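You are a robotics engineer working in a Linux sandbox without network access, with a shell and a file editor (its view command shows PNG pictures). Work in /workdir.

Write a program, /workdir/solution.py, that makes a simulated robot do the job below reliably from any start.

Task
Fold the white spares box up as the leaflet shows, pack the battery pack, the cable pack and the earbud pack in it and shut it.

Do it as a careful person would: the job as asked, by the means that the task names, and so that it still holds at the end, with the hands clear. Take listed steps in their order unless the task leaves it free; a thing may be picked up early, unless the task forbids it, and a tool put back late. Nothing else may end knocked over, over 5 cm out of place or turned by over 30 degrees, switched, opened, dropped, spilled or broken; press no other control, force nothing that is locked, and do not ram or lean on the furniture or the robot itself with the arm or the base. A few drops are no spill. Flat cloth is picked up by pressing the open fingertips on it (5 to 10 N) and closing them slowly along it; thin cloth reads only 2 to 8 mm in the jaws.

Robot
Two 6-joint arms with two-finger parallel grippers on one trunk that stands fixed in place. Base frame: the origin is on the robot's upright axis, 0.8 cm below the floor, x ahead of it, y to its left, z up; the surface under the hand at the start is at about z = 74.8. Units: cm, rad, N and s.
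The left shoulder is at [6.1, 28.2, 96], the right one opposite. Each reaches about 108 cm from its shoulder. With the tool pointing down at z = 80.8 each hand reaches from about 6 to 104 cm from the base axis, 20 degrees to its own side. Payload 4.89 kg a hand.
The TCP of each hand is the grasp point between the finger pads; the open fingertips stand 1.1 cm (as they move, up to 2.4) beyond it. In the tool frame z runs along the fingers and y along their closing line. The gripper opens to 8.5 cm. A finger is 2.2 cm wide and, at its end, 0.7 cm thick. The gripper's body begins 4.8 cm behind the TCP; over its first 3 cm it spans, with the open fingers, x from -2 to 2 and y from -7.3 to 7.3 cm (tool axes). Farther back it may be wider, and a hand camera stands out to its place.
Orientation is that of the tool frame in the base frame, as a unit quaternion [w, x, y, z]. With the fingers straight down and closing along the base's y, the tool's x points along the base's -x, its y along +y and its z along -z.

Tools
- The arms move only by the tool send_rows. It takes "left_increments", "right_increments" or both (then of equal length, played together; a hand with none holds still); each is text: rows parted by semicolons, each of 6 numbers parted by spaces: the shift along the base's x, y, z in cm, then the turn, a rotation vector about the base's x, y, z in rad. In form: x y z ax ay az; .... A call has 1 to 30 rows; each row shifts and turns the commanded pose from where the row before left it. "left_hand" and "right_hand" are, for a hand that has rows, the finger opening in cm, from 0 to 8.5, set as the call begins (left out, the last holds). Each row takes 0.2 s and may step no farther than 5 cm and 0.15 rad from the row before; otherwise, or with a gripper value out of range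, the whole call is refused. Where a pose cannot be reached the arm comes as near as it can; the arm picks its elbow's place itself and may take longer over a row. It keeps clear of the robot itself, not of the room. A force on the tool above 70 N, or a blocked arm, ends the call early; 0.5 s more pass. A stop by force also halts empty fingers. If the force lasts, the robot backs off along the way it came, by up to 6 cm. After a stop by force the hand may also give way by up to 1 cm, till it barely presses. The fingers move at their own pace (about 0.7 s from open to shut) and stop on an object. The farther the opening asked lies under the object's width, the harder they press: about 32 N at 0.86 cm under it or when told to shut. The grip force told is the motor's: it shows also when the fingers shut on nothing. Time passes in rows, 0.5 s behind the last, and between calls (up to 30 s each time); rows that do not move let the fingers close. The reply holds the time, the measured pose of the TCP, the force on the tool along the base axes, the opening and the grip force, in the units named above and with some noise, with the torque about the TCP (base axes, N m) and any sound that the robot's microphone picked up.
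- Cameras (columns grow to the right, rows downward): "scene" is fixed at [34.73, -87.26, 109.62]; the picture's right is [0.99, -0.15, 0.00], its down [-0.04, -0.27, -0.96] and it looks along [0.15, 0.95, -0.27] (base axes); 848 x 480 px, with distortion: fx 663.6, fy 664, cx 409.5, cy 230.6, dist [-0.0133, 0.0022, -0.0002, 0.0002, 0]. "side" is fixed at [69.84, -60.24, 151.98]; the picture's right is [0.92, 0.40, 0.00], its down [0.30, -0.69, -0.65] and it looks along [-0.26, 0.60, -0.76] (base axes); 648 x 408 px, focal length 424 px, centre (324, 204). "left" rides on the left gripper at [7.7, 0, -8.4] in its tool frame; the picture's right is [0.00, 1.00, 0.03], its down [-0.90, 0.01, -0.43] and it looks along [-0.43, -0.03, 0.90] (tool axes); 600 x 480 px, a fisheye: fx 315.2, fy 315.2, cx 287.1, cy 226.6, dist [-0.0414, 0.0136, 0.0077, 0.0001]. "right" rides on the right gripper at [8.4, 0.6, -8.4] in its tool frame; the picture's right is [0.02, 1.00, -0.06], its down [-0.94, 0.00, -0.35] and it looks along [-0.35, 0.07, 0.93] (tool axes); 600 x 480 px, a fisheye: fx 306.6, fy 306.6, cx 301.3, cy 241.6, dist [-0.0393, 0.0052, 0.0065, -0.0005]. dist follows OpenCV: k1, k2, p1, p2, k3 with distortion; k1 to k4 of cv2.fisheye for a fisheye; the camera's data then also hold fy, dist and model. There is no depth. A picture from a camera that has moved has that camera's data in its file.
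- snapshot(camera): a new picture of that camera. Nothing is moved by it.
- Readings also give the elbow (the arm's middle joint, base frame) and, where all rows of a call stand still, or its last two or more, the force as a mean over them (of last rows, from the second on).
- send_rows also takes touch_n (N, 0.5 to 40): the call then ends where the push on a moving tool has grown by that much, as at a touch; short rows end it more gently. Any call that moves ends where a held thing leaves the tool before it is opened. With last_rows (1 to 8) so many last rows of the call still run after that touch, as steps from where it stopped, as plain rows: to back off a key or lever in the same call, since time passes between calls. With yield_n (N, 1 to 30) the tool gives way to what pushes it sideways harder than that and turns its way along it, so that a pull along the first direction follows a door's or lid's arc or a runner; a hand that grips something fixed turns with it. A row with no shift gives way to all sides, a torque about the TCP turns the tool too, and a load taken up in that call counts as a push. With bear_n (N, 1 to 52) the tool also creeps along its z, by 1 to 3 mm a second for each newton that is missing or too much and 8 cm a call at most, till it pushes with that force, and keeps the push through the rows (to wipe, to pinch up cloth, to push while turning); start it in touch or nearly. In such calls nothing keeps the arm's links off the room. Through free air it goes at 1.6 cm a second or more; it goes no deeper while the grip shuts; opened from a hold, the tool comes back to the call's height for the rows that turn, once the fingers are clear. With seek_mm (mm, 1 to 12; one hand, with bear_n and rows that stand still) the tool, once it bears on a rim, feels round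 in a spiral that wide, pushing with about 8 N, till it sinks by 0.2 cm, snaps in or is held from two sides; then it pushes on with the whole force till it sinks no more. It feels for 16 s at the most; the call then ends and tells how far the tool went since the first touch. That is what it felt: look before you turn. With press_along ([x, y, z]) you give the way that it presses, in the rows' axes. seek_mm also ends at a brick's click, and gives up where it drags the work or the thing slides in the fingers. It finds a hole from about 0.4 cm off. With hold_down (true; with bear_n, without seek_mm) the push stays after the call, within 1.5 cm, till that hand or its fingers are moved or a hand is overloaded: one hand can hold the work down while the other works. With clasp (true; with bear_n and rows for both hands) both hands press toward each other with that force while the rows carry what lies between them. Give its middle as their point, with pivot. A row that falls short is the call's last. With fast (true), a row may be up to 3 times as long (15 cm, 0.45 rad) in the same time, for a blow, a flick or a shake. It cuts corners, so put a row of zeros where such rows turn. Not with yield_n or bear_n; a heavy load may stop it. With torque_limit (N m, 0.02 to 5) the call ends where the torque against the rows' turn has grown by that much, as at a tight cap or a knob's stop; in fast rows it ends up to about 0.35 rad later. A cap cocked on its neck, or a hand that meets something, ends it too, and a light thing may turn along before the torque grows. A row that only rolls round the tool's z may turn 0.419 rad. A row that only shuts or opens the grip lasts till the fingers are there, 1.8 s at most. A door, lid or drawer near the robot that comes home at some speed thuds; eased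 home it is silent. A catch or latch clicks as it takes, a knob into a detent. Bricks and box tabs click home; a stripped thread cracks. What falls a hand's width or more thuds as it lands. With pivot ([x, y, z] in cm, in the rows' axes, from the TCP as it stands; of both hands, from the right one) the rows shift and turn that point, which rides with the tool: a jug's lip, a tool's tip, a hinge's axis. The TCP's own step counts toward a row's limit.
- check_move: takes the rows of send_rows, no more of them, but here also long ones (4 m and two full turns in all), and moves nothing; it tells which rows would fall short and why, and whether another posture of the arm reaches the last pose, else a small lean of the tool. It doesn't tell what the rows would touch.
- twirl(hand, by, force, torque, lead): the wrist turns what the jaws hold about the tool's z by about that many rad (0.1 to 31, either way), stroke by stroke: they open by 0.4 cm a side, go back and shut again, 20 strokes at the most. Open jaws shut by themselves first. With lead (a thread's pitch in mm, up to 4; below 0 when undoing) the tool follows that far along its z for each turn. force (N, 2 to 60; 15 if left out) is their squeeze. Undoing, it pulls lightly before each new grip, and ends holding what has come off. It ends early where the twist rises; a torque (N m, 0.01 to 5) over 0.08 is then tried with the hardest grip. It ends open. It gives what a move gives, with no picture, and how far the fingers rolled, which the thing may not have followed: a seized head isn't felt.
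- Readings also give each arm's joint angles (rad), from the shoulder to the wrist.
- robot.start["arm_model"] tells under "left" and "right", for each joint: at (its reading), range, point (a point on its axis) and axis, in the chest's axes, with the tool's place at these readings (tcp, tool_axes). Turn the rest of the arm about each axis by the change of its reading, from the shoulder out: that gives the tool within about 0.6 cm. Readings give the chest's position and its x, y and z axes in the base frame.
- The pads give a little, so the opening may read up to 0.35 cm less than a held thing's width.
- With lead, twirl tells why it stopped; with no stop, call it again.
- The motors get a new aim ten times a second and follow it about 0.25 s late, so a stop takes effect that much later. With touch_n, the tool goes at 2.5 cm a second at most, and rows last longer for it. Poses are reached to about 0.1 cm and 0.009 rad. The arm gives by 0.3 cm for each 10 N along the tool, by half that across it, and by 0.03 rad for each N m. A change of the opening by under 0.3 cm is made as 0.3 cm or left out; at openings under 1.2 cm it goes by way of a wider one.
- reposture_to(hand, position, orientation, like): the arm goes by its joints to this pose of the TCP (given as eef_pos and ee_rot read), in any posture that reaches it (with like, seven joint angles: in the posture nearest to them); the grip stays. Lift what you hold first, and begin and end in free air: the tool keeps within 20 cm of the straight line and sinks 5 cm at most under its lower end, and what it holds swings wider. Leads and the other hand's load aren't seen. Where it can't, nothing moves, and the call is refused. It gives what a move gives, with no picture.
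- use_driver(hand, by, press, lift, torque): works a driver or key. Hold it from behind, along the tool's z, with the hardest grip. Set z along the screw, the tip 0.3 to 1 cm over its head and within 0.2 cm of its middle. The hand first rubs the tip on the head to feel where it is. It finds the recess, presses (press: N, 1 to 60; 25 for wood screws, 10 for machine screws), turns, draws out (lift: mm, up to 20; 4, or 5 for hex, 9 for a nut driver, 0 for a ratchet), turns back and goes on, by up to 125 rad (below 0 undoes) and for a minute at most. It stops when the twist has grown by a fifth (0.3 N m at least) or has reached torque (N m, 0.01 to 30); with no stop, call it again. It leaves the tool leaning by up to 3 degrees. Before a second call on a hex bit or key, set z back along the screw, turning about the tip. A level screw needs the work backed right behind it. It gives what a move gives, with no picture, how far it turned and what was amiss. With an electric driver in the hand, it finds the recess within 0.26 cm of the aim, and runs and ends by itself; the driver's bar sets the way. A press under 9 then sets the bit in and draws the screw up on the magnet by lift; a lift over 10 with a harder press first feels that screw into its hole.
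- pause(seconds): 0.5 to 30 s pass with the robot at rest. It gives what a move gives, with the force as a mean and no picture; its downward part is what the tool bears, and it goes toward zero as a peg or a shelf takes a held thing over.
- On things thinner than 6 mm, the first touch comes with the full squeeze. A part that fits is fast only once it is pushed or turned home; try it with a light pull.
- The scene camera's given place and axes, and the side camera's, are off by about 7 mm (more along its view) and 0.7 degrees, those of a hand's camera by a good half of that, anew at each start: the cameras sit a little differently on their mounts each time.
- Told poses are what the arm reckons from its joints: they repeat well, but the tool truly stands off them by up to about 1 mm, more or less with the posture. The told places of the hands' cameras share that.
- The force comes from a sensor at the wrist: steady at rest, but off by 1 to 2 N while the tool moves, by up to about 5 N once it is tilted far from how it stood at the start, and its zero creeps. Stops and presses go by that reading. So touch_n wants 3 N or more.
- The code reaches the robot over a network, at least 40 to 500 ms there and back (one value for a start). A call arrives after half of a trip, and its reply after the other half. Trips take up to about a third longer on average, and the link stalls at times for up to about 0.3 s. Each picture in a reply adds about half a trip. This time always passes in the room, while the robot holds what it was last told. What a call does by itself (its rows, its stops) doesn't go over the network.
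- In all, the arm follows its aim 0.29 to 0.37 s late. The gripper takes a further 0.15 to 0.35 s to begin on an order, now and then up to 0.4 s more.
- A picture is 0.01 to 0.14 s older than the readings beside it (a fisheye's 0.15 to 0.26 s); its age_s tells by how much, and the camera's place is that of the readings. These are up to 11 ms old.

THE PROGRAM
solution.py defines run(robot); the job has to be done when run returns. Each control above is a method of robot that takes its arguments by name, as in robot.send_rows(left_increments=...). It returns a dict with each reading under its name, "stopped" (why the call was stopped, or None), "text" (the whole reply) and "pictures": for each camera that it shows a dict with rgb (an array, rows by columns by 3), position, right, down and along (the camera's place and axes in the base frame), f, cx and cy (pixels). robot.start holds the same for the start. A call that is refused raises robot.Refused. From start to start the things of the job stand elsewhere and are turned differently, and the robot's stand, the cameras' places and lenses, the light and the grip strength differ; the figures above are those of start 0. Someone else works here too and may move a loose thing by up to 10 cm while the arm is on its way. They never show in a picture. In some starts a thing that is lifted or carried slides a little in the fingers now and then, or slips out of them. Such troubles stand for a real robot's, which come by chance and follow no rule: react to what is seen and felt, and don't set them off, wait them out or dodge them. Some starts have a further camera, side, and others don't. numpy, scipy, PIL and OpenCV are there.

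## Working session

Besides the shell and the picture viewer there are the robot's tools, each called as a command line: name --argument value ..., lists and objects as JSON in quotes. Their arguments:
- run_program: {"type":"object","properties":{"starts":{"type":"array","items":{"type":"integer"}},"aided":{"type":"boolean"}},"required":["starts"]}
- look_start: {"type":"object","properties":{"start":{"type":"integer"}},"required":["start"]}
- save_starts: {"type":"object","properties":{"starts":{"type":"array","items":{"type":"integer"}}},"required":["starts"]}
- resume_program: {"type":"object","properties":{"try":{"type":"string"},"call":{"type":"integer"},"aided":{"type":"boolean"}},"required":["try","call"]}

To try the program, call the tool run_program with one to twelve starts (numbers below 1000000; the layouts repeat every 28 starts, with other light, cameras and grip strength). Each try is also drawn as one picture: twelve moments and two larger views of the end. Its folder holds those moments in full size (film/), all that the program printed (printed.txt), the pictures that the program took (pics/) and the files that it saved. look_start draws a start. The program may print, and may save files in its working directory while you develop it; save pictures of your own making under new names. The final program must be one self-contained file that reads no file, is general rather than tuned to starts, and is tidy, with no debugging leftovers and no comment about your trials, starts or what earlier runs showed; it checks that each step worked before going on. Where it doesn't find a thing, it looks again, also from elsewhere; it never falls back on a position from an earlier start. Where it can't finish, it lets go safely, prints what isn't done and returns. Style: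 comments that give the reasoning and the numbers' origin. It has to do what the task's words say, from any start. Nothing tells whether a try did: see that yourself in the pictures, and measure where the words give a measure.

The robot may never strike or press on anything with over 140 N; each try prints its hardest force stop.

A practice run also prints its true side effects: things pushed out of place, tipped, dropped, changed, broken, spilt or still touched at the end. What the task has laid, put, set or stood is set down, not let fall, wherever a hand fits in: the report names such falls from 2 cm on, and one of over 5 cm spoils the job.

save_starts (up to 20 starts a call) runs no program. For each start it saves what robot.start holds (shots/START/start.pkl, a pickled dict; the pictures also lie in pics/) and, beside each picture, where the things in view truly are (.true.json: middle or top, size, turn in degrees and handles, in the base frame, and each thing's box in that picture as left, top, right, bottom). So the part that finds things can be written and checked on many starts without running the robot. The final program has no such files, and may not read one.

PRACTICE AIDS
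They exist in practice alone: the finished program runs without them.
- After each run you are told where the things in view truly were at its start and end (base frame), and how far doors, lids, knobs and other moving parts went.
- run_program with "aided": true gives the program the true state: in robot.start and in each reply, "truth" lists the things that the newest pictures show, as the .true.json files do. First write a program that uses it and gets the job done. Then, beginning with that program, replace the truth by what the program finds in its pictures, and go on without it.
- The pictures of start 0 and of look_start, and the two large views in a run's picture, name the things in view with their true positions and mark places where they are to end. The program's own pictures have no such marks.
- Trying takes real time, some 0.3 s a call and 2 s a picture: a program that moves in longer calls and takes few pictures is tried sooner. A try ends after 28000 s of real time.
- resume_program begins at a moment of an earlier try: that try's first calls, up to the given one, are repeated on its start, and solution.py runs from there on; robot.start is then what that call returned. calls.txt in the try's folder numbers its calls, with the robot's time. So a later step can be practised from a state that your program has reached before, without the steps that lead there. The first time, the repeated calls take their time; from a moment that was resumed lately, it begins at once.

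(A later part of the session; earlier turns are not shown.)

run_program --starts '[280,309,341,374,407,436,468,502]'

```text
start 280: the program ran to its end; ended at 911 s after 450 calls; force stops 0; side effects: none; picture: runs/048_start280/film.png
truly, at the start (base frame, cm): white spares box middle [42.1, -5.5, 74.9], turned 140.0 degrees; battery pack middle [52.5, 26.1, 75.6], turned 136.0 degrees; white spares box inside top [42.0, -5.7, 75.1], turned 140.0 degrees; cable pack middle [51.9, -33.5, 75.6], turned -39.0 degrees; earbud pack middle [63.8, 28.6, 75.6], turned 76.0 degrees; white spares box left back ear middle [46.5, -19.1, 74.9], turned to 0.0 degrees (shut 90.0, open 0.0); white spares box left side middle [51.3, -13.3, 74.9], turned to 0.0 degrees (shut 90.0, open 0.0); white spares box left lid wing middle [40.9, -24.1, 74.9], turned to 0.0 degrees (shut 90.0, open 0.0); white spares box inner wall middle [49.9, 3.8, 74.9], turned to -0.0 degrees (shut 90.0, open 0.0); white spares box left front ear middle [56.3, -7.4, 74.9], turned to -0.0 degrees (shut 90.0, open 0.0); white spares box right front ear middle [37.8, 8.2, 74.9], turned to 0.0 degrees (shut 90.0, open 0.0); white spares box wall top middle [48.5, 2.1, 74.9], turned to -0.0 degrees (shut 90.0, open 0.0); white spares box front wall middle [47.0, 0.3, 74.9], turned to -0.0 degrees (shut 90.0, open 0.0); leaflet middle [81.0, -5.9, 88.1], turned -81.0 degrees; white spares box back wall middle [37.2, -11.4, 74.9], turned to -0.0 degrees (shut 90.0, open 0.0); white spares box lid middle [32.6, -16.8, 74.9], turned to -0.0 degrees (shut 90.0, open 0.0)
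truly, at the end (base frame, cm): white spares box middle [43.2, -0.2, 74.9], turned -95.0 degrees; battery pack middle [43.2, -0.2, 75.9], turned 85.0 degrees; white spares box inside top [43.4, -0.2, 75.1], turned -95.0 degrees; cable pack middle [42.9, -6.4, 75.9], turned -94.0 degrees; earbud pack middle [43.8, 5.7, 75.9], turned 85.0 degrees; white spares box left lid wing middle [44.5, 9.3, 77.4], turned to 95.5 degrees (shut 90.0, open 0.0); white spares box right lid wing middle [43.0, -9.7, 77.4], turned to 95.5 degrees (shut 90.0, open 0.0); white spares box left side middle [44.0, 9.9, 76.9], turned to 89.9 degrees (shut 90.0, open 0.0); white spares box right back ear middle [47.9, -8.5, 76.9], turned to 89.3 degrees (shut 90.0, open 0.0); white spares box left back ear middle [49.2, 7.3, 76.9], turned to 89.3 degrees (shut 90.0, open 0.0); white spares box right side middle [42.4, -10.3, 76.9], turned to 90.3 degrees (shut 90.0, open 0.0); white spares box left front ear middle [38.5, 8.0, 76.9], turned to 89.5 degrees (shut 90.0, open 0.0); white spares box lid middle [43.9, -0.2, 78.8], turned to 93.8 degrees (shut 90.0, open 0.0); white spares box right front ear middle [37.3, -7.4, 76.9], turned to 89.5 degrees (shut 90.0, open 0.0); white spares box wall top middle [37.9, 0.3, 78.9], turned to 88.2 degrees (shut 90.0, open 0.0); white spares box back wall middle [49.0, -0.6, 76.9], turned to 86.8 degrees (shut 90.0, open 0.0)
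truly, parts that move: white spares box left back ear turns from 90 (shut) to 0 (open) degrees: 0 at the start, -78.4 to 170 on the way, 89.3 at the end; white spares box left side turns from 90 (shut) to 0 (open) degrees: 0 at the start, 0 to 160.7 on the way, 89.9 at the end; white spares box left lid wing turns from 90 (shut) to 0 (open) degrees: 0 at the start, 0 to 172 on the way, 95.5 at the end; white spares box inner wall turns from 90 (shut) to 0 (open) degrees: -0 at the start, -0 to 108.5 on the way, 90.8 at the end; white spares box left front ear turns from 90 (shut) to 0 (open) degrees: -0 at the start, -78.4 to 157.3 on the way, 89.5 at the end; white spares box right front ear turns from 90 (shut) to 0 (open) degrees: 0 at the start, -78.9 to 156.9 on the way, 89.5 at the end; white spares box wall top turns from 90 (shut) to 0 (open) degrees: -0 at the start, -0 to 98.7 on the way, 88.2 at the end; white spares box front wall turns from 90 (shut) to 0 (open) degrees: -0 at the start, -0 to 91.2 on the way, 89.2 at the end
The box is folded, packed and shut.

start 309: the program ran to its end; ended at 961 s after 491 calls; force stops 0; side effects: none; picture: runs/048_start309/film.png
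truly, at the start (base frame, cm): white spares box middle [51.2, -7.8, 73.4], turned -109.0 degrees; battery pack middle [52.5, 19.5, 74.1], turned 6.0 degrees; white spares box inside top [51.4, -7.9, 73.6], turned -109.0 degrees; cable pack middle [68.6, 30.0, 74.0], turned 137.0 degrees; earbud pack middle [63.6, -33.2, 74.1], turned -179.0 degrees; white spares box right lid wing middle [61.8, -23.1, 73.4], turned to 0.0 degrees (shut 90.0, open 0.0); white spares box right back ear middle [54.5, -21.7, 73.4], turned to 0.0 degrees (shut 90.0, open 0.0); white spares box right side middle [47.3, -19.3, 73.4], turned to 0.0 degrees (shut 90.0, open 0.0); white spares box left front ear middle [47.8, 6.1, 73.4], turned to 0.0 degrees (shut 90.0, open 0.0); white spares box left side middle [55.1, 3.7, 73.4], turned to 0.0 degrees (shut 90.0, open 0.0); white spares box lid middle [65.2, -12.6, 73.4], turned to -0.0 degrees (shut 90.0, open 0.0); white spares box back wall middle [58.4, -10.3, 73.4], turned to -0.0 degrees (shut 90.0, open 0.0); white spares box lid flap middle [71.5, -14.7, 73.4], turned to 0.0 degrees (shut 90.0, open 0.0); white spares box right front ear middle [40.0, -16.7, 73.4], turned to 0.0 degrees (shut 90.0, open 0.0); white spares box left back ear middle [62.3, 1.2, 73.4], turned to 0.0 degrees (shut 90.0, open 0.0); white spares box front wall middle [44.0, -5.3, 73.4], turned to -0.0 degrees (shut 90.0, open 0.0)
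truly, at the end (base frame, cm): white spares box middle [50.4, -3.6, 73.4], turned -96.0 degrees; battery pack middle [50.8, -3.4, 74.4], turned 84.0 degrees; white spares box inside top [50.6, -3.6, 73.6], turned -96.0 degrees; cable pack middle [51.3, 2.6, 74.3], turned 84.0 degrees; earbud pack middle [50.2, -9.8, 74.4], turned -95.0 degrees; white spares box left lid wing middle [51.9, 5.9, 75.9], turned to 95.4 degrees (shut 90.0, open 0.0); white spares box left side middle [51.4, 6.5, 75.4], turned to 90.0 degrees (shut 90.0, open 0.0); white spares box right lid wing middle [50.0, -13.1, 75.9], turned to 95.0 degrees (shut 90.0, open 0.0); white spares box left back ear middle [56.5, 3.8, 75.4], turned to 89.3 degrees (shut 90.0, open 0.0); white spares box right side middle [49.4, -13.7, 75.4], turned to 89.9 degrees (shut 90.0, open 0.0); white spares box left front ear middle [45.9, 4.7, 75.4], turned to 89.5 degrees (shut 90.0, open 0.0); white spares box lid middle [51.1, -3.6, 77.3], turned to 93.8 degrees (shut 90.0, open 0.0); white spares box right front ear middle [44.3, -10.7, 75.4], turned to 89.5 degrees (shut 90.0, open 0.0); white spares box wall top middle [45.1, -3.0, 77.4], turned to 87.8 degrees (shut 90.0, open 0.0); white spares box back wall middle [56.2, -4.1, 75.4], turned to 86.8 degrees (shut 90.0, open 0.0); white spares box lid flap middle [45.9, -3.1, 75.7], turned to 85.4 degrees (shut 90.0, open 0.0)
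truly, parts that move: white spares box right lid wing turns from 90 (shut) to 0 (open) degrees: 0 at the start, 0 to 172 on the way, 95 at the end; white spares box right back ear turns from 90 (shut) to 0 (open) degrees: 0 at the start, -78.9 to 171.1 on the way, 89.3 at the end; white spares box right side turns from 90 (shut) to 0 (open) degrees: 0 at the start, 0 to 161.2 on the way, 89.9 at the end; white spares box left front ear turns from 90 (shut) to 0 (open) degrees: 0 at the start, -78.9 to 155.5 on the way, 89.5 at the end; white spares box left side turns from 90 (shut) to 0 (open) degrees: 0 at the start, 0 to 161 on the way, 90 at the end; white spares box lid turns from 90 (shut) to 0 (open) degrees: -0 at the start, -0.1 to 93.8 on the way, 93.8 at the end; white spares box back wall turns from 90 (shut) to 0 (open) degrees: -0 at the start, -0 to 90.9 on the way, 86.8 at the end; white spares box lid flap turns from 90 (shut) to 0 (open) degrees: 0 at the start, 0 to 103.8 on the way, 85.4 at the end
Trouble with the cable pack: it is no longer there
The box is folded, packed and shut.

start 341: the program ran to its end; ended at 1149 s after 505 calls; force stops 0; side effects: none; picture: runs/048_start341/film.png
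truly, at the start (base frame, cm): white spares box middle [38.8, 21.9, 74.4], turned -78.0 degrees; battery pack middle [41.5, 45.0, 75.0], turned -172.0 degrees; white spares box inside top [39.0, 21.9, 74.5], turned -78.0 degrees; cable pack middle [43.8, -31.4, 75.1], turned -137.0 degrees; earbud pack middle [50.0, 40.6, 75.1], turned -168.0 degrees; white spares box right back ear middle [48.6, 11.6, 74.4], turned to 0.0 degrees (shut 90.0, open 0.0); white spares box right side middle [41.3, 10.0, 74.4], turned to 0.0 degrees (shut 90.0, open 0.0); white spares box right lid wing middle [55.7, 14.0, 74.4], turned to 0.0 degrees (shut 90.0, open 0.0); white spares box left lid wing middle [51.2, 35.8, 74.4], turned to 0.0 degrees (shut 90.0, open 0.0); white spares box right front ear middle [33.7, 8.5, 74.4], turned to 0.0 degrees (shut 90.0, open 0.0); white spares box left back ear middle [43.8, 35.2, 74.4], turned to 0.0 degrees (shut 90.0, open 0.0); leaflet middle [73.8, -2.5, 87.5], turned -100.0 degrees; white spares box back wall middle [46.3, 23.4, 74.4], turned to -0.0 degrees (shut 90.0, open 0.0); white spares box lid middle [53.2, 24.8, 74.4], turned to -0.0 degrees (shut 90.0, open 0.0); white spares box left side middle [36.4, 33.7, 74.4], turned to 0.0 degrees (shut 90.0, open 0.0); white spares box front wall middle [31.3, 20.3, 74.4], turned to -0.0 degrees (shut 90.0, open 0.0)
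truly, at the end (base frame, cm): white spares box middle [34.5, 0.1, 74.4], turned -95.0 degrees; battery pack middle [34.7, -0.4, 75.3], turned 84.0 degrees; white spares box inside top [34.6, 0.0, 74.5], turned -95.0 degrees; cable pack middle [34.3, -6.2, 75.4], turned -95.0 degrees; earbud pack middle [35.1, 6.2, 75.4], turned 85.0 degrees; white spares box left lid wing middle [35.7, 9.5, 76.9], turned to 97.9 degrees (shut 90.0, open 0.0); white spares box left side middle [35.3, 10.1, 76.3], turned to 90.8 degrees (shut 90.0, open 0.0); white spares box right lid wing middle [34.1, -9.5, 76.9], turned to 97.7 degrees (shut 90.0, open 0.0); white spares box right back ear middle [39.1, -8.3, 76.3], turned to 89.3 degrees (shut 90.0, open 0.0); white spares box left back ear middle [40.5, 7.5, 76.3], turned to 89.3 degrees (shut 90.0, open 0.0); white spares box right side middle [33.6, -10.0, 76.3], turned to 90.4 degrees (shut 90.0, open 0.0); white spares box lid middle [35.2, 0.0, 78.3], turned to 93.1 degrees (shut 90.0, open 0.0); white spares box left front ear middle [29.8, 8.2, 76.3], turned to 89.5 degrees (shut 90.0, open 0.0); white spares box right front ear middle [28.5, -7.2, 76.3], turned to 89.5 degrees (shut 90.0, open 0.0); white spares box wall top middle [29.1, 0.5, 78.3], turned to 87.9 degrees (shut 90.0, open 0.0); white spares box back wall middle [40.2, -0.4, 76.3], turned to 86.8 degrees (shut 90.0, open 0.0)
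truly, parts that move: white spares box right back ear turns from 90 (shut) to 0 (open) degrees: 0 at the start, -78.9 to 170.4 on the way, 89.3 at the end; white spares box right side turns from 90 (shut) to 0 (open) degrees: 0 at the start, 0 to 161 on the way, 90.4 at the end; white spares box right lid wing turns from 90 (shut) to 0 (open) degrees: 0 at the start, 0 to 172 on the way, 97.7 at the end; white spares box left lid wing turns from 90 (shut) to 0 (open) degrees: 0 at the start, 0 to 172 on the way, 97.9 at the end; white spares box right front ear turns from 90 (shut) to 0 (open) degrees: 0 at the start, -78.9 to 156.6 on the way, 89.5 at the end; white spares box left back ear turns from 90 (shut) to 0 (open) degrees: 0 at the start, -78.9 to 167.7 on the way, 89.3 at the end; white spares box back wall turns from 90 (shut) to 0 (open) degrees: -0 at the start, -0.1 to 90.9 on the way, 86.8 at the end; white spares box lid turns from 90 (shut) to 0 (open) degrees: -0 at the start, -0.1 to 93.1 on the way, 93.1 at the end
Trouble with the cable pack: it is no longer there
The box is folded, packed and shut.

start 374: the program ran to its end; ended at 1248 s after 529 calls; force stops 0; side effects: none; picture: runs/048_start374/film.png
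truly, at the start (base frame, cm): white spares box middle [77.4, -3.5, 74.0], turned 87.0 degrees; battery pack middle [67.4, 22.6, 74.6], turned -123.0 degrees; white spares box inside top [77.2, -3.5, 74.1], turned 87.0 degrees; cable pack middle [87.7, 22.8, 74.6], turned 126.0 degrees; earbud pack middle [72.1, -27.2, 74.6], turned 114.0 degrees; white spares box left lid wing middle [62.0, -13.9, 74.0], turned to 0.0 degrees (shut 90.0, open 0.0); white spares box lid flap middle [56.0, -2.5, 74.0], turned to 0.0 degrees (shut 90.0, open 0.0); white spares box left back ear middle [69.3, -15.2, 74.0], turned to 0.0 degrees (shut 90.0, open 0.0); white spares box lid middle [62.7, -2.8, 74.0], turned to -0.0 degrees (shut 90.0, open 0.0); white spares box right lid wing middle [63.0, 8.3, 74.0], turned to 0.0 degrees (shut 90.0, open 0.0); white spares box back wall middle [69.8, -3.2, 74.0], turned to -0.0 degrees (shut 90.0, open 0.0); white spares box right back ear middle [70.4, 8.9, 74.0], turned to 0.0 degrees (shut 90.0, open 0.0); white spares box left side middle [76.9, -15.6, 74.0], turned to 0.0 degrees (shut 90.0, open 0.0); white spares box right side middle [78.0, 8.6, 74.0], turned to 0.0 degrees (shut 90.0, open 0.0); white spares box left front ear middle [84.6, -15.9, 74.0], turned to 0.0 degrees (shut 90.0, open 0.0)
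truly, at the end (base frame, cm): white spares box middle [62.9, -0.1, 74.0], turned -95.0 degrees; battery pack middle [62.9, -0.1, 74.9], turned -94.0 degrees; white spares box inside top [63.1, -0.1, 74.1], turned -95.0 degrees; cable pack middle [63.7, 6.0, 74.9], turned 85.0 degrees; earbud pack middle [62.8, -6.2, 74.9], turned 86.0 degrees; white spares box left lid wing middle [64.2, 9.3, 76.4], turned to 98.3 degrees (shut 90.0, open 0.0); white spares box left side middle [63.7, 10.0, 75.9], turned to 90.1 degrees (shut 90.0, open 0.0); white spares box right lid wing middle [62.7, -9.6, 76.4], turned to 98.3 degrees (shut 90.0, open 0.0); white spares box left back ear middle [68.9, 7.3, 75.9], turned to 89.3 degrees (shut 90.0, open 0.0); white spares box right back ear middle [67.6, -8.4, 75.9], turned to 89.3 degrees (shut 90.0, open 0.0); white spares box right side middle [62.1, -10.2, 75.9], turned to 90.1 degrees (shut 90.0, open 0.0); white spares box left front ear middle [58.2, 8.0, 75.9], turned to 89.5 degrees (shut 90.0, open 0.0); white spares box lid middle [63.6, -0.2, 77.8], turned to 94.4 degrees (shut 90.0, open 0.0); white spares box right front ear middle [57.0, -7.4, 75.9], turned to 89.5 degrees (shut 90.0, open 0.0); white spares box wall top middle [57.6, 0.3, 77.9], turned to 88.2 degrees (shut 90.0, open 0.0); white spares box back wall middle [68.7, -0.6, 75.9], turned to 86.9 degrees (shut 90.0, open 0.0)
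truly, parts that move: white spares box left lid wing turns from 90 (shut) to 0 (open) degrees: 0 at the start, 0 to 172 on the way, 98.3 at the end; white spares box lid flap turns from 90 (shut) to 0 (open) degrees: 0 at the start, 0 to 104.8 on the way, 84.9 at the end; white spares box left back ear turns from 90 (shut) to 0 (open) degrees: 0 at the start, -78.9 to 169.4 on the way, 89.3 at the end; white spares box lid turns from 90 (shut) to 0 (open) degrees: -0 at the start, -0.1 to 94.4 on the way, 94.4 at the end; white spares box right lid wing turns from 90 (shut) to 0 (open) degrees: 0 at the start, 0 to 172 on the way, 98.3 at the end; white spares box back wall turns from 90 (shut) to 0 (open) degrees: -0 at the start, -0.4 to 90.7 on the way, 86.9 at the end; white spares box right back ear turns from 90 (shut) to 0 (open) degrees: 0 at the start, -78.4 to 171.2 on the way, 89.3 at the end; white spares box left side turns from 90 (shut) to 0 (open) degrees: 0 at the start, 0 to 160.9 on the way, 90.1 at the end
The box is folded, packed and shut.

start 407: the program ran to its end; ended at 1147 s after 484 calls; force stops 0; side effects: none; picture: runs/048_start407/film.png
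truly, at the start (base frame, cm): white spares box middle [72.4, 7.2, 73.3], turned 141.0 degrees; battery pack middle [81.6, 28.0, 73.9], turned -116.0 degrees; white spares box inside top [72.3, 7.0, 73.4], turned 141.0 degrees; cable pack middle [73.7, -31.5, 73.9], turned 65.0 degrees; earbud pack middle [69.4, 29.6, 73.9], turned 18.0 degrees; white spares box left lid wing middle [71.6, -11.5, 73.3], turned to 0.0 degrees (shut 90.0, open 0.0); white spares box lid flap middle [58.9, -9.5, 73.3], turned to 0.0 degrees (shut 90.0, open 0.0); white spares box lid middle [63.1, -4.3, 73.3], turned to -0.0 degrees (shut 90.0, open 0.0); white spares box left back ear middle [77.0, -6.3, 73.3], turned to 0.0 degrees (shut 90.0, open 0.0); white spares box back wall middle [67.6, 1.2, 73.3], turned to -0.0 degrees (shut 90.0, open 0.0); white spares box right lid wing middle [54.3, 2.5, 73.3], turned to 0.0 degrees (shut 90.0, open 0.0); white spares box right front ear middle [67.9, 20.8, 73.3], turned to 0.0 degrees (shut 90.0, open 0.0); white spares box left side middle [81.8, -0.5, 73.3], turned to 0.0 degrees (shut 90.0, open 0.0); white spares box right back ear middle [58.2, 8.9, 73.3], turned to 0.0 degrees (shut 90.0, open 0.0); white spares box right side middle [63.0, 14.8, 73.3], turned to 0.0 degrees (shut 90.0, open 0.0)
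truly, at the end (base frame, cm): white spares box middle [62.6, 0.0, 73.3], turned -95.0 degrees; white spares box inside top [62.8, -0.1, 73.4], turned -95.0 degrees; cable pack middle [62.5, -6.3, 74.2], turned 86.0 degrees; earbud pack middle [63.3, 5.9, 74.2], turned 84.0 degrees; white spares box left lid wing middle [64.0, 9.4, 75.7], turned to 98.1 degrees (shut 90.0, open 0.0); white spares box left side middle [63.6, 10.1, 75.3], turned to 90.1 degrees (shut 90.0, open 0.0); white spares box left back ear middle [68.7, 7.4, 75.2], turned to 89.3 degrees (shut 90.0, open 0.0); white spares box right lid wing middle [62.3, -9.5, 75.7], turned to 98.3 degrees (shut 90.0, open 0.0); white spares box right back ear middle [67.2, -8.4, 75.2], turned to 89.3 degrees (shut 90.0, open 0.0); white spares box right side middle [61.7, -10.1, 75.3], turned to 90.1 degrees (shut 90.0, open 0.0); white spares box left front ear middle [58.0, 8.1, 75.2], turned to 89.5 degrees (shut 90.0, open 0.0); white spares box lid middle [63.3, -0.1, 77.1], turned to 94.2 degrees (shut 90.0, open 0.0); white spares box right front ear middle [56.6, -7.2, 75.2], turned to 89.5 degrees (shut 90.0, open 0.0); white spares box wall top middle [57.3, 0.4, 77.2], turned to 87.9 degrees (shut 90.0, open 0.0); white spares box back wall middle [68.4, -0.6, 75.3], turned to 86.9 degrees (shut 90.0, open 0.0); white spares box lid flap middle [58.1, 0.4, 75.5], turned to 85.1 degrees (shut 90.0, open 0.0)
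truly, parts that move: white spares box left lid wing turns from 90 (shut) to 0 (open) degrees: 0 at the start, 0 to 172 on the way, 98.1 at the end; white spares box lid flap turns from 90 (shut) to 0 (open) degrees: 0 at the start, 0 to 102.7 on the way, 85.1 at the end; white spares box lid turns from 90 (shut) to 0 (open) degrees: -0 at the start, -0.1 to 94.2 on the way, 94.2 at the end; white spares box left back ear turns from 90 (shut) to 0 (open) degrees: 0 at the start, -77.4 to 168.9 on the way, 89.3 at the end; white spares box back wall turns from 90 (shut) to 0 (open) degrees: -0 at the start, -0.1 to 90.8 on the way, 86.9 at the end; white spares box right lid wing turns from 90 (shut) to 0 (open) degrees: 0 at the start, 0 to 172 on the way, 98.3 at the end; white spares box right front ear turns from 90 (shut) to 0 (open) degrees: 0 at the start, -78.9 to 156.9 on the way, 89.5 at the end; white spares box left side turns from 90 (shut) to 0 (open) degrees: 0 at the start, 0 to 160.3 on the way, 90.1 at the end
The box is folded, packed and shut.

start 436: the program ran to its end; ended at 1320 s after 704 calls; force stops 0; side effects: none; picture: runs/048_start436/film.png
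truly, at the start (base frame, cm): white spares box middle [71.1, -1.9, 73.6], turned -69.0 degrees; battery pack middle [82.1, 28.5, 74.3], turned 164.0 degrees; white spares box inside top [71.3, -1.8, 73.8], turned -69.0 degrees; cable pack middle [83.8, -27.3, 74.3], turned -52.0 degrees; earbud pack middle [66.1, 24.1, 74.3], turned 52.0 degrees; white spares box right front ear middle [68.3, -16.0, 73.6], turned to 0.0 degrees (shut 90.0, open 0.0); white spares box right side middle [75.5, -13.2, 73.6], turned to 0.0 degrees (shut 90.0, open 0.0); white spares box left back ear middle [73.8, 12.1, 73.6], turned to 0.0 degrees (shut 90.0, open 0.0); white spares box right back ear middle [82.5, -10.4, 73.6], turned to 0.0 degrees (shut 90.0, open 0.0); white spares box left side middle [66.7, 9.4, 73.6], turned to 0.0 degrees (shut 90.0, open 0.0); white spares box left lid wing middle [81.0, 13.9, 73.6], turned to 0.0 degrees (shut 90.0, open 0.0); white spares box wall top middle [61.9, -5.5, 73.6], turned to -0.0 degrees (shut 90.0, open 0.0); white spares box inner wall middle [59.8, -6.3, 73.6], turned to -0.0 degrees (shut 90.0, open 0.0); white spares box front wall middle [64.0, -4.7, 73.6], turned to -0.0 degrees (shut 90.0, open 0.0); white spares box left front ear middle [59.5, 6.6, 73.6], turned to 0.0 degrees (shut 90.0, open 0.0); white spares box right lid wing middle [89.1, -6.8, 73.6], turned to 0.0 degrees (shut 90.0, open 0.0)
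truly, at the end (base frame, cm): white spares box middle [66.2, -6.4, 73.6], turned -81.0 degrees; battery pack middle [66.4, -6.2, 74.6], turned 99.0 degrees; white spares box inside top [66.4, -6.4, 73.8], turned -81.0 degrees; earbud pack middle [65.4, -0.2, 74.6], turned 99.0 degrees; white spares box right lid wing middle [68.3, -15.7, 76.0], turned to 95.5 degrees (shut 90.0, open 0.0); white spares box right side middle [67.9, -16.4, 75.6], turned to 90.0 degrees (shut 90.0, open 0.0); white spares box left back ear middle [70.3, 2.3, 75.6], turned to 89.3 degrees (shut 90.0, open 0.0); white spares box left lid wing middle [65.2, 3.1, 76.0], turned to 95.3 degrees (shut 90.0, open 0.0); white spares box left side middle [64.6, 3.6, 75.6], turned to 90.0 degrees (shut 90.0, open 0.0); white spares box right front ear middle [62.2, -14.9, 75.6], turned to 89.5 degrees (shut 90.0, open 0.0); white spares box lid middle [66.9, -6.3, 77.4], turned to 94.9 degrees (shut 90.0, open 0.0); white spares box wall top middle [61.0, -7.2, 77.6], turned to 88.1 degrees (shut 90.0, open 0.0); white spares box left front ear middle [59.7, 0.4, 75.6], turned to 89.5 degrees (shut 90.0, open 0.0); white spares box back wall middle [71.9, -5.5, 75.6], turned to 86.9 degrees (shut 90.0, open 0.0); white spares box lid flap middle [61.8, -7.1, 75.7], turned to 84.5 degrees (shut 90.0, open 0.0); white spares box inner wall middle [61.3, -7.2, 75.7], turned to 90.8 degrees (shut 90.0, open 0.0)
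truly, parts that move: white spares box right front ear turns from 90 (shut) to 0 (open) degrees: 0 at the start, -78.3 to 155.1 on the way, 89.5 at the end; white spares box right side turns from 90 (shut) to 0 (open) degrees: 0 at the start, 0 to 160.6 on the way, 90 at the end; white spares box left back ear turns from 90 (shut) to 0 (open) degrees: 0 at the start, -78.9 to 169.7 on the way, 89.3 at the end; white spares box right back ear turns from 90 (shut) to 0 (open) degrees: 0 at the start, -78.3 to 169.6 on the way, 89.3 at the end; white spares box left side turns from 90 (shut) to 0 (open) degrees: 0 at the start, 0 to 161.1 on the way, 90 at the end; white spares box left lid wing turns from 90 (shut) to 0 (open) degrees: 0 at the start, 0 to 172 on the way, 95.3 at the end; white spares box wall top turns from 90 (shut) to 0 (open) degrees: -0 at the start, -1 to 98.3 on the way, 88.1 at the end; white spares box inner wall turns from 90 (shut) to 0 (open) degrees: -0 at the start, -0.6 to 109 on the way, 90.8 at the end
Trouble with the battery pack: it has slipped out
Trouble with the cable pack: it is no longer there
Trouble with the cable pack: it has slipped out
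Trouble with the earbud pack: it has slipped out
The box is folded, packed and shut.

start 468: the program ran to its end; ended at 964 s after 470 calls; force stops 0; side effects: none; picture: runs/048_start468/film.png
truly, at the start (base frame, cm): white spares box middle [46.1, -3.6, 73.8], turned 15.0 degrees; battery pack middle [49.2, 39.2, 74.4], turned 179.0 degrees; white spares box inside top [46.0, -3.5, 73.9], turned 15.0 degrees; cable pack middle [25.3, -27.7, 74.5], turned 89.0 degrees; earbud pack middle [26.0, 3.5, 74.5], turned 93.0 degrees; white spares box right lid wing middle [53.0, 13.7, 73.8], turned to 0.0 degrees (shut 90.0, open 0.0); white spares box lid flap middle [40.6, 17.0, 73.8], turned to 0.0 degrees (shut 90.0, open 0.0); white spares box right front ear middle [59.7, -8.1, 73.8], turned to 0.0 degrees (shut 90.0, open 0.0); white spares box inner wall middle [49.1, -15.4, 73.8], turned to 0.0 degrees (shut 90.0, open 0.0); white spares box right back ear middle [55.8, 6.7, 73.8], turned to 0.0 degrees (shut 90.0, open 0.0); white spares box lid middle [42.3, 10.6, 73.8], turned to -0.0 degrees (shut 90.0, open 0.0); white spares box wall top middle [48.6, -13.2, 73.8], turned to -0.0 degrees (shut 90.0, open 0.0); leaflet middle [77.8, 1.3, 86.9], turned -92.0 degrees; white spares box front wall middle [48.0, -11.0, 73.8], turned to -0.0 degrees (shut 90.0, open 0.0); white spares box back wall middle [44.1, 3.7, 73.8], turned to -0.0 degrees (shut 90.0, open 0.0); white spares box right side middle [57.8, -0.6, 73.8], turned to 0.0 degrees (shut 90.0, open 0.0)
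truly, at the end (base frame, cm): white spares box middle [40.9, 0.3, 73.8], turned -94.0 degrees; battery pack middle [40.9, 0.8, 74.7], turned 88.0 degrees; white spares box inside top [41.1, 0.2, 73.9], turned -94.0 degrees; earbud pack middle [41.4, 6.3, 74.8], turned 87.0 degrees; white spares box left lid wing middle [42.0, 9.8, 76.2], turned to 96.2 degrees (shut 90.0, open 0.0); white spares box right lid wing middle [40.8, -9.3, 76.2], turned to 96.1 degrees (shut 90.0, open 0.0); white spares box left side middle [41.6, 10.4, 75.7], turned to 90.3 degrees (shut 90.0, open 0.0); white spares box right back ear middle [45.8, -8.0, 75.7], turned to 89.3 degrees (shut 90.0, open 0.0); white spares box left back ear middle [46.8, 7.8, 75.7], turned to 89.3 degrees (shut 90.0, open 0.0); white spares box right side middle [40.3, -9.9, 75.7], turned to 90.1 degrees (shut 90.0, open 0.0); white spares box left front ear middle [36.1, 8.3, 75.7], turned to 89.5 degrees (shut 90.0, open 0.0); white spares box lid middle [41.6, 0.2, 77.6], turned to 93.6 degrees (shut 90.0, open 0.0); white spares box wall top middle [35.6, 0.6, 77.7], turned to 88.8 degrees (shut 90.0, open 0.0); white spares box back wall middle [46.7, -0.1, 75.7], turned to 86.8 degrees (shut 90.0, open 0.0); white spares box lid flap middle [36.4, 0.5, 76.1], turned to 85.6 degrees (shut 90.0, open 0.0); white spares box inner wall middle [36.0, 0.6, 75.8], turned to 90.1 degrees (shut 90.0, open 0.0)
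truly, parts that move: white spares box right lid wing turns from 90 (shut) to 0 (open) degrees: 0 at the start, 0 to 172 on the way, 96.1 at the end; white spares box lid flap turns from 90 (shut) to 0 (open) degrees: 0 at the start, 0 to 106.1 on the way, 85.6 at the end; white spares box right front ear turns from 90 (shut) to 0 (open) degrees: 0 at the start, -78.9 to 156.7 on the way, 89.5 at the end; white spares box inner wall turns from 90 (shut) to 0 (open) degrees: 0 at the start, 0 to 108.6 on the way, 90.1 at the end; white spares box right back ear turns from 90 (shut) to 0 (open) degrees: 0 at the start, -78.9 to 169.9 on the way, 89.3 at the end; white spares box lid turns from 90 (shut) to 0 (open) degrees: -0 at the start, -0.1 to 93.6 on the way, 93.6 at the end; white spares box wall top turns from 90 (shut) to 0 (open) degrees: -0 at the start, -0 to 98.4 on the way, 88.8 at the end; white spares box front wall turns from 90 (shut) to 0 (open) degrees: -0 at the start, -0 to 91.2 on the way, 89.2 at the end
The box is folded, packed and shut.

start 502: the program ran to its end; ended at 258 s after 161 calls; force stops 4, the hardest at 70 N; side effects: none; picture: runs/048_start502/film.png
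truly, at the start (base frame, cm): white spares box middle [43.9, -13.3, 73.8], turned 27.0 degrees; battery pack middle [24.9, -27.4, 74.5], turned 94.0 degrees; white spares box inside top [43.9, -13.1, 73.9], turned 27.0 degrees; cable pack middle [38.7, 16.4, 74.5], turned 64.0 degrees; earbud pack middle [29.9, 12.1, 74.5], turned 69.0 degrees; white spares box right lid wing middle [47.1, 5.1, 73.8], turned to 0.0 degrees (shut 90.0, open 0.0); leaflet middle [72.3, -0.5, 86.9], turned -88.0 degrees; white spares box right back ear middle [51.3, -1.1, 73.8], turned to 0.0 degrees (shut 90.0, open 0.0); white spares box inner wall middle [49.4, -24.1, 73.8], turned to 0.0 degrees (shut 90.0, open 0.0); white spares box lid flap middle [34.3, 5.8, 73.8], turned to 0.0 degrees (shut 90.0, open 0.0); white spares box wall top middle [48.4, -22.1, 73.8], turned to -0.0 degrees (shut 90.0, open 0.0); white spares box lid middle [37.3, -0.2, 73.8], turned to -0.0 degrees (shut 90.0, open 0.0); white spares box right side middle [54.8, -7.8, 73.8], turned to 0.0 degrees (shut 90.0, open 0.0); white spares box front wall middle [47.4, -20.1, 73.8], turned to -0.0 degrees (shut 90.0, open 0.0); white spares box right front ear middle [58.2, -14.8, 73.8], turned to 0.0 degrees (shut 90.0, open 0.0); white spares box back wall middle [40.5, -6.5, 73.8], turned to -0.0 degrees (shut 90.0, open 0.0)
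truly, at the end (base frame, cm): white spares box middle [44.1, -13.4, 73.8], turned 27.0 degrees; battery pack middle [24.9, -27.4, 74.5], turned 94.0 degrees; white spares box inside top [44.0, -13.3, 74.0], turned 27.0 degrees; cable pack middle [38.0, 24.9, 74.5], turned 64.0 degrees; earbud pack middle [50.0, 24.8, 74.5], turned 68.0 degrees; white spares box right lid wing middle [47.2, 4.9, 73.8], turned to 0.0 degrees (shut 90.0, open 0.0); white spares box left front ear middle [36.8, -25.8, 73.8], turned to 0.0 degrees (shut 90.0, open 0.0); white spares box wall top middle [48.6, -22.3, 73.8], turned to -0.0 degrees (shut 90.0, open 0.0); white spares box front wall middle [47.6, -20.2, 73.8], turned to 0.0 degrees (shut 90.0, open 0.0); white spares box inner wall middle [49.6, -24.3, 73.8], turned to -0.0 degrees (shut 90.0, open 0.0); white spares box lid middle [37.4, -0.3, 73.8], turned to -0.0 degrees (shut 90.0, open 0.0); white spares box lid flap middle [34.3, 5.6, 73.8], turned to -0.0 degrees (shut 90.0, open 0.0); white spares box left side middle [33.3, -19.0, 73.8], turned to 0.0 degrees (shut 90.0, open 0.0); white spares box right back ear middle [51.4, -1.2, 73.8], turned to 0.0 degrees (shut 90.0, open 0.0); white spares box back wall middle [40.6, -6.7, 73.8], turned to 0.0 degrees (shut 90.0, open 0.0); white spares box left back ear middle [29.9, -12.2, 73.8], turned to 0.1 degrees (shut 90.0, open 0.0)
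truly, parts that move: white spares box right lid wing turns from 90 (shut) to 0 (open) degrees: 0 at the start, 0 to 0 on the way, 0 at the end; white spares box right back ear turns from 90 (shut) to 0 (open) degrees: 0 at the start, 0 to 0 on the way, 0 at the end; white spares box inner wall turns from 90 (shut) to 0 (open) degrees: 0 at the start, 0 to 0 on the way, -0 at the end; white spares box lid flap turns from 90 (shut) to 0 (open) degrees: 0 at the start, 0 to 0 on the way, -0 at the end; white spares box wall top turns from 90 (shut) to 0 (open) degrees: -0 at the start, -0 to -0 on the way, -0 at the end; white spares box lid turns from 90 (shut) to 0 (open) degrees: -0 at the start, -0 to -0 on the way, -0 at the end; white spares box right side turns from 90 (shut) to 0 (open) degrees: 0 at the start, 0 to 0 on the way, 0 at the end; white spares box front wall turns from 90 (shut) to 0 (open) degrees: -0 at the start, -0 to -0 on the way, 0 at the end
Trouble with the left side: stopped in row 5 (right hand): the force on the tool passed its limit at 70 N (the readings are from after the stop); the commanded pose is now the measured one
Trouble with the left side: stopped in row 5 (right hand): the force on the tool passed its limit at 70 N (the readings are from after the stop); the commanded pose is now the measured one
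Trouble with the left side: stopped in row 5 (right hand): the force on the tool passed its limit at 70 N (the readings are from after the stop); the commanded pose is now the measured one
Trouble with the left side: stopped in row 5 (right hand): the force on the tool passed its limit at 70 N (the readings are from after the stop); the commanded pose is now the measured one
Stopped: the left side would not stay folded. Not done: raising the sides, folding the ears in, raising the front wall, rolling the inner wall in, raising the back wall, folding the lid's wings and flap, packing the box, shutting the lid.
```

View /workdir/runs/048_start502/film.png

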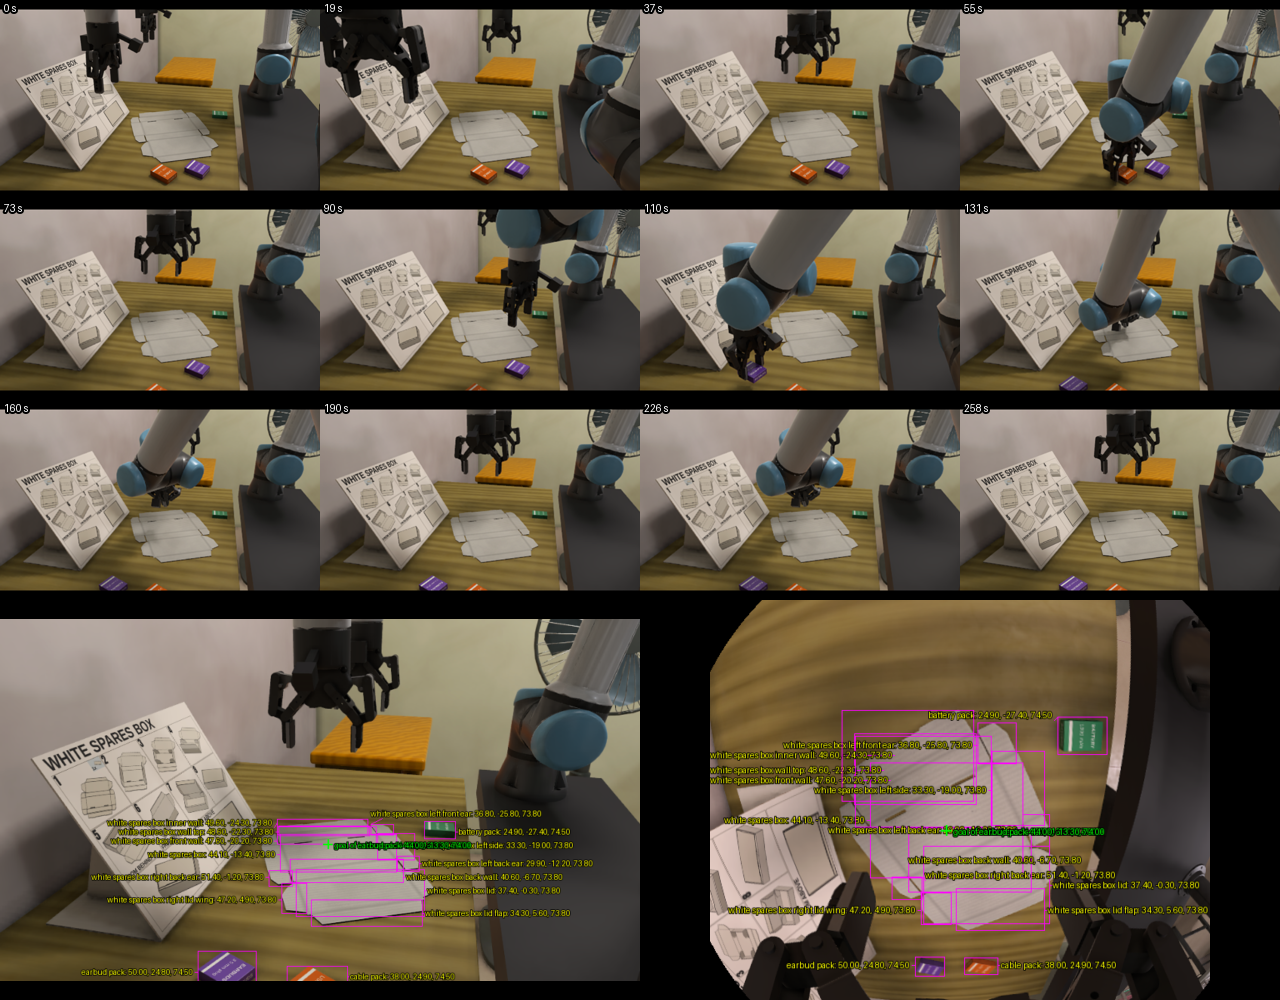

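```bash
cd /workdir; sed -n 62,105p runs/048_start502/calls.txt | cut -c1-260; ls runs/048_start502/pics | head -40
```

```text
62 83.7 s send_rows
63 84.8 s pause
64 84.8 s snapshot
65 84.9 s snapshot
66 87.5 s send_rows
67 90.3 s send_rows
68 94.8 s send_rows
69 95.9 s pause
70 95.9 s snapshot
71 97.3 s send_rows
72 100.4 s send_rows
73 101.8 s send_rows
74 103.3 s send_rows
75 104.9 s send_rows
76 106.4 s send_rows
77 109.5 s send_rows
78 113.7 s send_rows
79 115.0 s send_rows
80 116.7 s send_rows
81 118.1 s send_rows
82 120.8 s send_rows
83 121.8 s pause
84 122.7 s send_rows
85 123.8 s pause
86 123.8 s snapshot
87 123.9 s snapshot
88 126.7 s send_rows
89 130.2 s send_rows
90 131.2 s send_rows
91 132.7 s send_rows
92 134.4 s send_rows
93 137.3 s send_rows
94 141.0 s send_rows
95 141.9 s send_rows
96 143.9 s send_rows
97 144.8 s send_rows
98 146.4 s send_rows
99 149.3 s send_rows
100 150.4 s send_rows
101 152.9 s send_rows
102 155.6 s send_rows
103 156.7 s pause
104 156.7 s snapshot
105 156.8 s snapshot
000_left.json
000_left.png
000_right.json
000_right.png
000_scene.json
000_scene.png
000_side.json
000_side.png
004_left.json
004_left.png
005_right.json
005_right.png
009_left.json
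009_left.png
010_right.json
010_right.png
014_left.json
014_left.png
015_right.json
015_right.png
038_left.json
038_left.png
039_right.json
039_right.png
048_left.json
048_left.png
066_left.json
066_left.png
067_right.json
067_right.png
073_left.json
073_left.png
074_right.json
074_right.png
078_left.json
078_left.png
079_right.json
079_right.png
086_left.json
086_left.png
```

```bash
cd /workdir; grep -B7 -m2 "STOP" runs/036_start26/log.txt | cut -c1-150; echo; grep -m14 "peel\|press" runs/037_start26/log.txt | cut -c1-150; diff <(sed -n '/def peel/,/def fold_leaf/p' runs/036_start26/solution.py) <(sed -n '/def peel/,/def fold_leaf/p' runs/037_start26/solution.py); ./mk "" 2; echo "MAXP=1" >> solution.py; grep -n "return q" src/aid.py
```

```text
716 press_on l(-5.0,1.0,0.4) F(-6,-6,41)  
718 pinch_front r(3.1,-4.9,4.5) F(3,-5,0) w4.40 O(-5,-5,41) wt=59 fw=78 lfe=87 rfe=87 
719 pinch_front r(3.1,-4.3,4.0) F(1,-3,1) w4.20 O(-5,-5,40) iw=4 wt=66 fw=86 lfe=93 rfe=93 
720 pinch_front r(3.1,-4.1,3.4) F(1,-3,3) w3.96 O(-5,-4,40) rs=85 iw=7 wt=78 fw=88 lfe=97 rfe=97 ls=85 
721 pinch_front r(3.1,-4.0,2.9) F(1,0,4) w3.72 O(-5,-4,40) rs=89 iw=9 wt=90 lfe=95 rfe=95 ls=89 
722 pinch_front r(3.1,-4.2,2.5) F(0,-1,6) w3.49 O(-5,-4,40) iw=12 wt=98 lfe=90 rfe=89 
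723 pinch_front r(3.1,-4.2,2.1) F(0,1,8) w3.08 O(-5,-4,40) iw=25 
724 pinch_front r(3.1,-4.5,1.9) F(-1,3,2) w2.52 O(-4,-4,40) iw=42  STOP stopped in row 2 (right hand): the held thing left the tool; the commanded pos
--
750 slide r(10.2,0.0,1.3) F(-1,0,0) w0.27  
751 slide r(9.9,-6.0,1.4) F(0,0,-1) w0.27 iw=58 wt=57 fw=51 lfe=86 rfe=86 box=-0.1,-4.7,0.0/-95/0 
752 slide r(10.1,0.0,1.7) F(0,0,0) w4.49  
765 look 0.63  err 0.0,0.0,0.0/0.2  
767 press_on l(0.0,18.0,1.3) F(-2,0,0)  
768 press_on l(-0.1,18.0,0.7) F(-1,0,0)   t
769 press_on l(0.0,18.0,0.6) F(-2,-4,35)  
770 travel r(2.0,-8.0,3.8) F(-1,-1,1) O(-2,-1,3) iw=60 wt=63 fw=47  STOP stopped in row 15 (right hand): the force on the tool passed its limit at 70 

119 press_on l(1.6,2.2,1.5) F(1,1,0)  
120 press_on l(1.6,2.3,0.7) F(0,0,1)   t
121 press_on l(1.6,2.3,0.7) F(2,6,41)  
124 peel r(-15.8,-2.2,0.5) F(0,0,0) O(2,5,44)  
125 peel r(-15.8,-2.1,-0.2) F(0,0,0) O(2,5,44)   t
126 peel r(-15.7,-2.2,-0.2) F(0,0,2) O(2,6,44)  
127 press r(-15.1,-2.1,-0.1) F(-5,1,1) O(3,4,42)  
128 press r(-15.1,-2.1,-0.1) F(-12,0,6) O(2,5,43)  
129 peel r(-15.0,-2.5,-0.1) F(-12,-1,0) O(4,4,43) ls=3 
130 press r(-15.0,-2.3,-0.1) F(-13,-2,0) O(4,4,43)  
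131 press r(-15.0,-2.3,-0.1) F(-14,-1,1) O(4,4,43)  
132 peel r(-14.4,-2.3,1.8) F(-13,-2,3) O(5,4,43) ls=32 
169 press_on l(-1.0,0.1,1.6) F(-1,1,0)  
170 press_on l(-1.0,0.1,0.7) F(-1,0,0)   t
42:        s.note(t); return q
```

```bash
cd /workdir && sed -i 's/s.note(t); return q/s.note(t)/' src/aid.py && ./mk "" 2 && echo "MAXP=1" >> solution.py
```

```text
(no output)
```

run_program --starts '[502]' --aided true

```text
start 502: the program ran to its end; ended at 267 s after 154 calls; force stops 0; side effects: none; picture: runs/049_start502/film.png
truly, at the start (base frame, cm): white spares box middle [43.9, -13.3, 73.8], turned 27.0 degrees; battery pack middle [24.9, -27.4, 74.5], turned 94.0 degrees; white spares box inside top [43.9, -13.1, 73.9], turned 27.0 degrees; cable pack middle [38.7, 16.4, 74.5], turned 64.0 degrees; earbud pack middle [29.9, 12.1, 74.5], turned 69.0 degrees; white spares box right lid wing middle [47.1, 5.1, 73.8], turned to 0.0 degrees (shut 90.0, open 0.0); leaflet middle [72.3, -0.5, 86.9], turned -88.0 degrees; white spares box right back ear middle [51.3, -1.1, 73.8], turned to 0.0 degrees (shut 90.0, open 0.0); white spares box inner wall middle [49.4, -24.1, 73.8], turned to 0.0 degrees (shut 90.0, open 0.0); white spares box lid flap middle [34.3, 5.8, 73.8], turned to 0.0 degrees (shut 90.0, open 0.0); white spares box wall top middle [48.4, -22.1, 73.8], turned to -0.0 degrees (shut 90.0, open 0.0); white spares box lid middle [37.3, -0.2, 73.8], turned to -0.0 degrees (shut 90.0, open 0.0); white spares box right side middle [54.8, -7.8, 73.8], turned to 0.0 degrees (shut 90.0, open 0.0); white spares box front wall middle [47.4, -20.1, 73.8], turned to -0.0 degrees (shut 90.0, open 0.0); white spares box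 right front ear middle [58.2, -14.8, 73.8], turned to 0.0 degrees (shut 90.0, open 0.0); white spares box back wall middle [40.5, -6.5, 73.8], turned to -0.0 degrees (shut 90.0, open 0.0)
truly, at the end (base frame, cm): white spares box middle [38.8, 0.3, 73.8], turned -88.0 degrees; battery pack middle [24.9, -27.4, 74.5], turned 94.0 degrees; white spares box inside top [39.0, 0.3, 74.0], turned -88.0 degrees; cable pack middle [37.9, 24.8, 74.5], turned 64.0 degrees; earbud pack middle [49.8, 24.7, 74.5], turned 68.0 degrees; white spares box left back ear middle [45.4, 12.3, 75.7], turned to -40.1 degrees (shut 90.0, open 0.0); white spares box right back ear middle [46.3, -11.0, 75.7], turned to -39.8 degrees (shut 90.0, open 0.0); white spares box right side middle [39.2, -9.9, 75.8], turned to 88.0 degrees (shut 90.0, open 0.0); white spares box left side middle [38.4, 10.5, 75.8], turned to 88.3 degrees (shut 90.0, open 0.0); white spares box right front ear middle [32.1, -11.7, 75.7], turned to -39.8 degrees (shut 90.0, open 0.0); white spares box left front ear middle [31.2, 11.8, 75.7], turned to -40.1 degrees (shut 90.0, open 0.0); white spares box left lid wing middle [53.3, 12.0, 73.8], turned to 0.0 degrees (shut 90.0, open 0.0); white spares box right lid wing middle [54.2, -10.2, 73.8], turned to 0.0 degrees (shut 90.0, open 0.0); white spares box back wall middle [46.4, 0.6, 73.8], turned to 0.0 degrees (shut 90.0, open 0.0); white spares box lid middle [53.5, 0.9, 73.8], turned to -0.0 degrees (shut 90.0, open 0.0); white spares box front wall middle [31.2, 0.0, 73.8], turned to 0.0 degrees (shut 90.0, open 0.0)
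truly, parts that move: white spares box right lid wing turns from 90 (shut) to 0 (open) degrees: 0 at the start, 0 to 0 on the way, 0 at the end; white spares box right back ear turns from 90 (shut) to 0 (open) degrees: 0 at the start, -78.9 to 0.3 on the way, -39.8 at the end; white spares box inner wall turns from 90 (shut) to 0 (open) degrees: 0 at the start, 0 to 0 on the way, -0 at the end; white spares box lid flap turns from 90 (shut) to 0 (open) degrees: 0 at the start, 0 to 0 on the way, -0 at the end; white spares box wall top turns from 90 (shut) to 0 (open) degrees: -0 at the start, -0 to -0 on the way, -0 at the end; white spares box lid turns from 90 (shut) to 0 (open) degrees: -0 at the start, -0 to 0.1 on the way, -0 at the end; white spares box right side turns from 90 (shut) to 0 (open) degrees: 0 at the start, 0 to 161.2 on the way, 88 at the end; white spares box front wall turns from 90 (shut) to 0 (open) degrees: -0 at the start, -0 to -0 on the way, 0 at the end
```

```bash
cd /workdir && grep -m14 "peel\|press\|survey" runs/049_start502/log.txt | cut -c1-150; grep "look" runs/049_start502/log.txt | head -4; cat > solution.py <<'EOF'
import numpy as np
def run(robot):
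    r=robot.start
    print(r['text'][:900])
    print([ (t['name'],t['centre']) for t in r.get('truth',[]) if t['name'] in ('white spares box','white spares box left side')])
EOF
```

```text
1 survey r(33.8,-1.6,36.8) F(0,0,0) w8.53 box=13.3,-11.1,-0.7/27/0 bat=27.4,-30.1,0.0/67/0 cab=-16.4,-16.3,0.0/37/0 ear=-12.1,-25.1,0.0/42/0 
19 survey r(0.1,0.0,-0.6) F(0,0,1)   t
20 survey r(0.0,0.0,8.1) F(0,0,0)  
20 survey e(0.0,-0.1) c(0.0,0.0) b(0.1,-0.1)  
== 0 survey done, call 20, 31 s
78 press_on l(1.6,2.2,1.6) F(-1,1,2)  
79 press_on l(1.6,2.2,0.7) F(0,1,2)   t
80 press_on l(1.6,2.2,0.7) F(1,6,42)  
83 peel r(-15.9,-2.1,0.6) F(0,0,1) O(1,5,42)  
84 peel r(-15.9,-2.0,-0.1) F(0,0,1) O(1,5,42)   t
85 peel r(-15.9,-2.1,-0.1) F(0,0,2) O(0,5,43)  
86 press r(-15.2,-2.1,-0.1) F(-7,0,5) O(1,5,42)  
87 press r(-15.2,-2.1,-0.1) F(-10,1,6) O(1,5,42)  
88 peel r(-15.1,-2.4,-0.1) F(-10,-3,0) O(2,4,42) ls=3 
35 look  err 0.1,0.0,0.0/-0.2  
55 look  err 0.1,0.0,0.0/-0.2  
75 look  err 0.1,0.0,0.0/-0.2  
96 look_from l(1.3,2.4,1.0) F(-1,1,1)  
```

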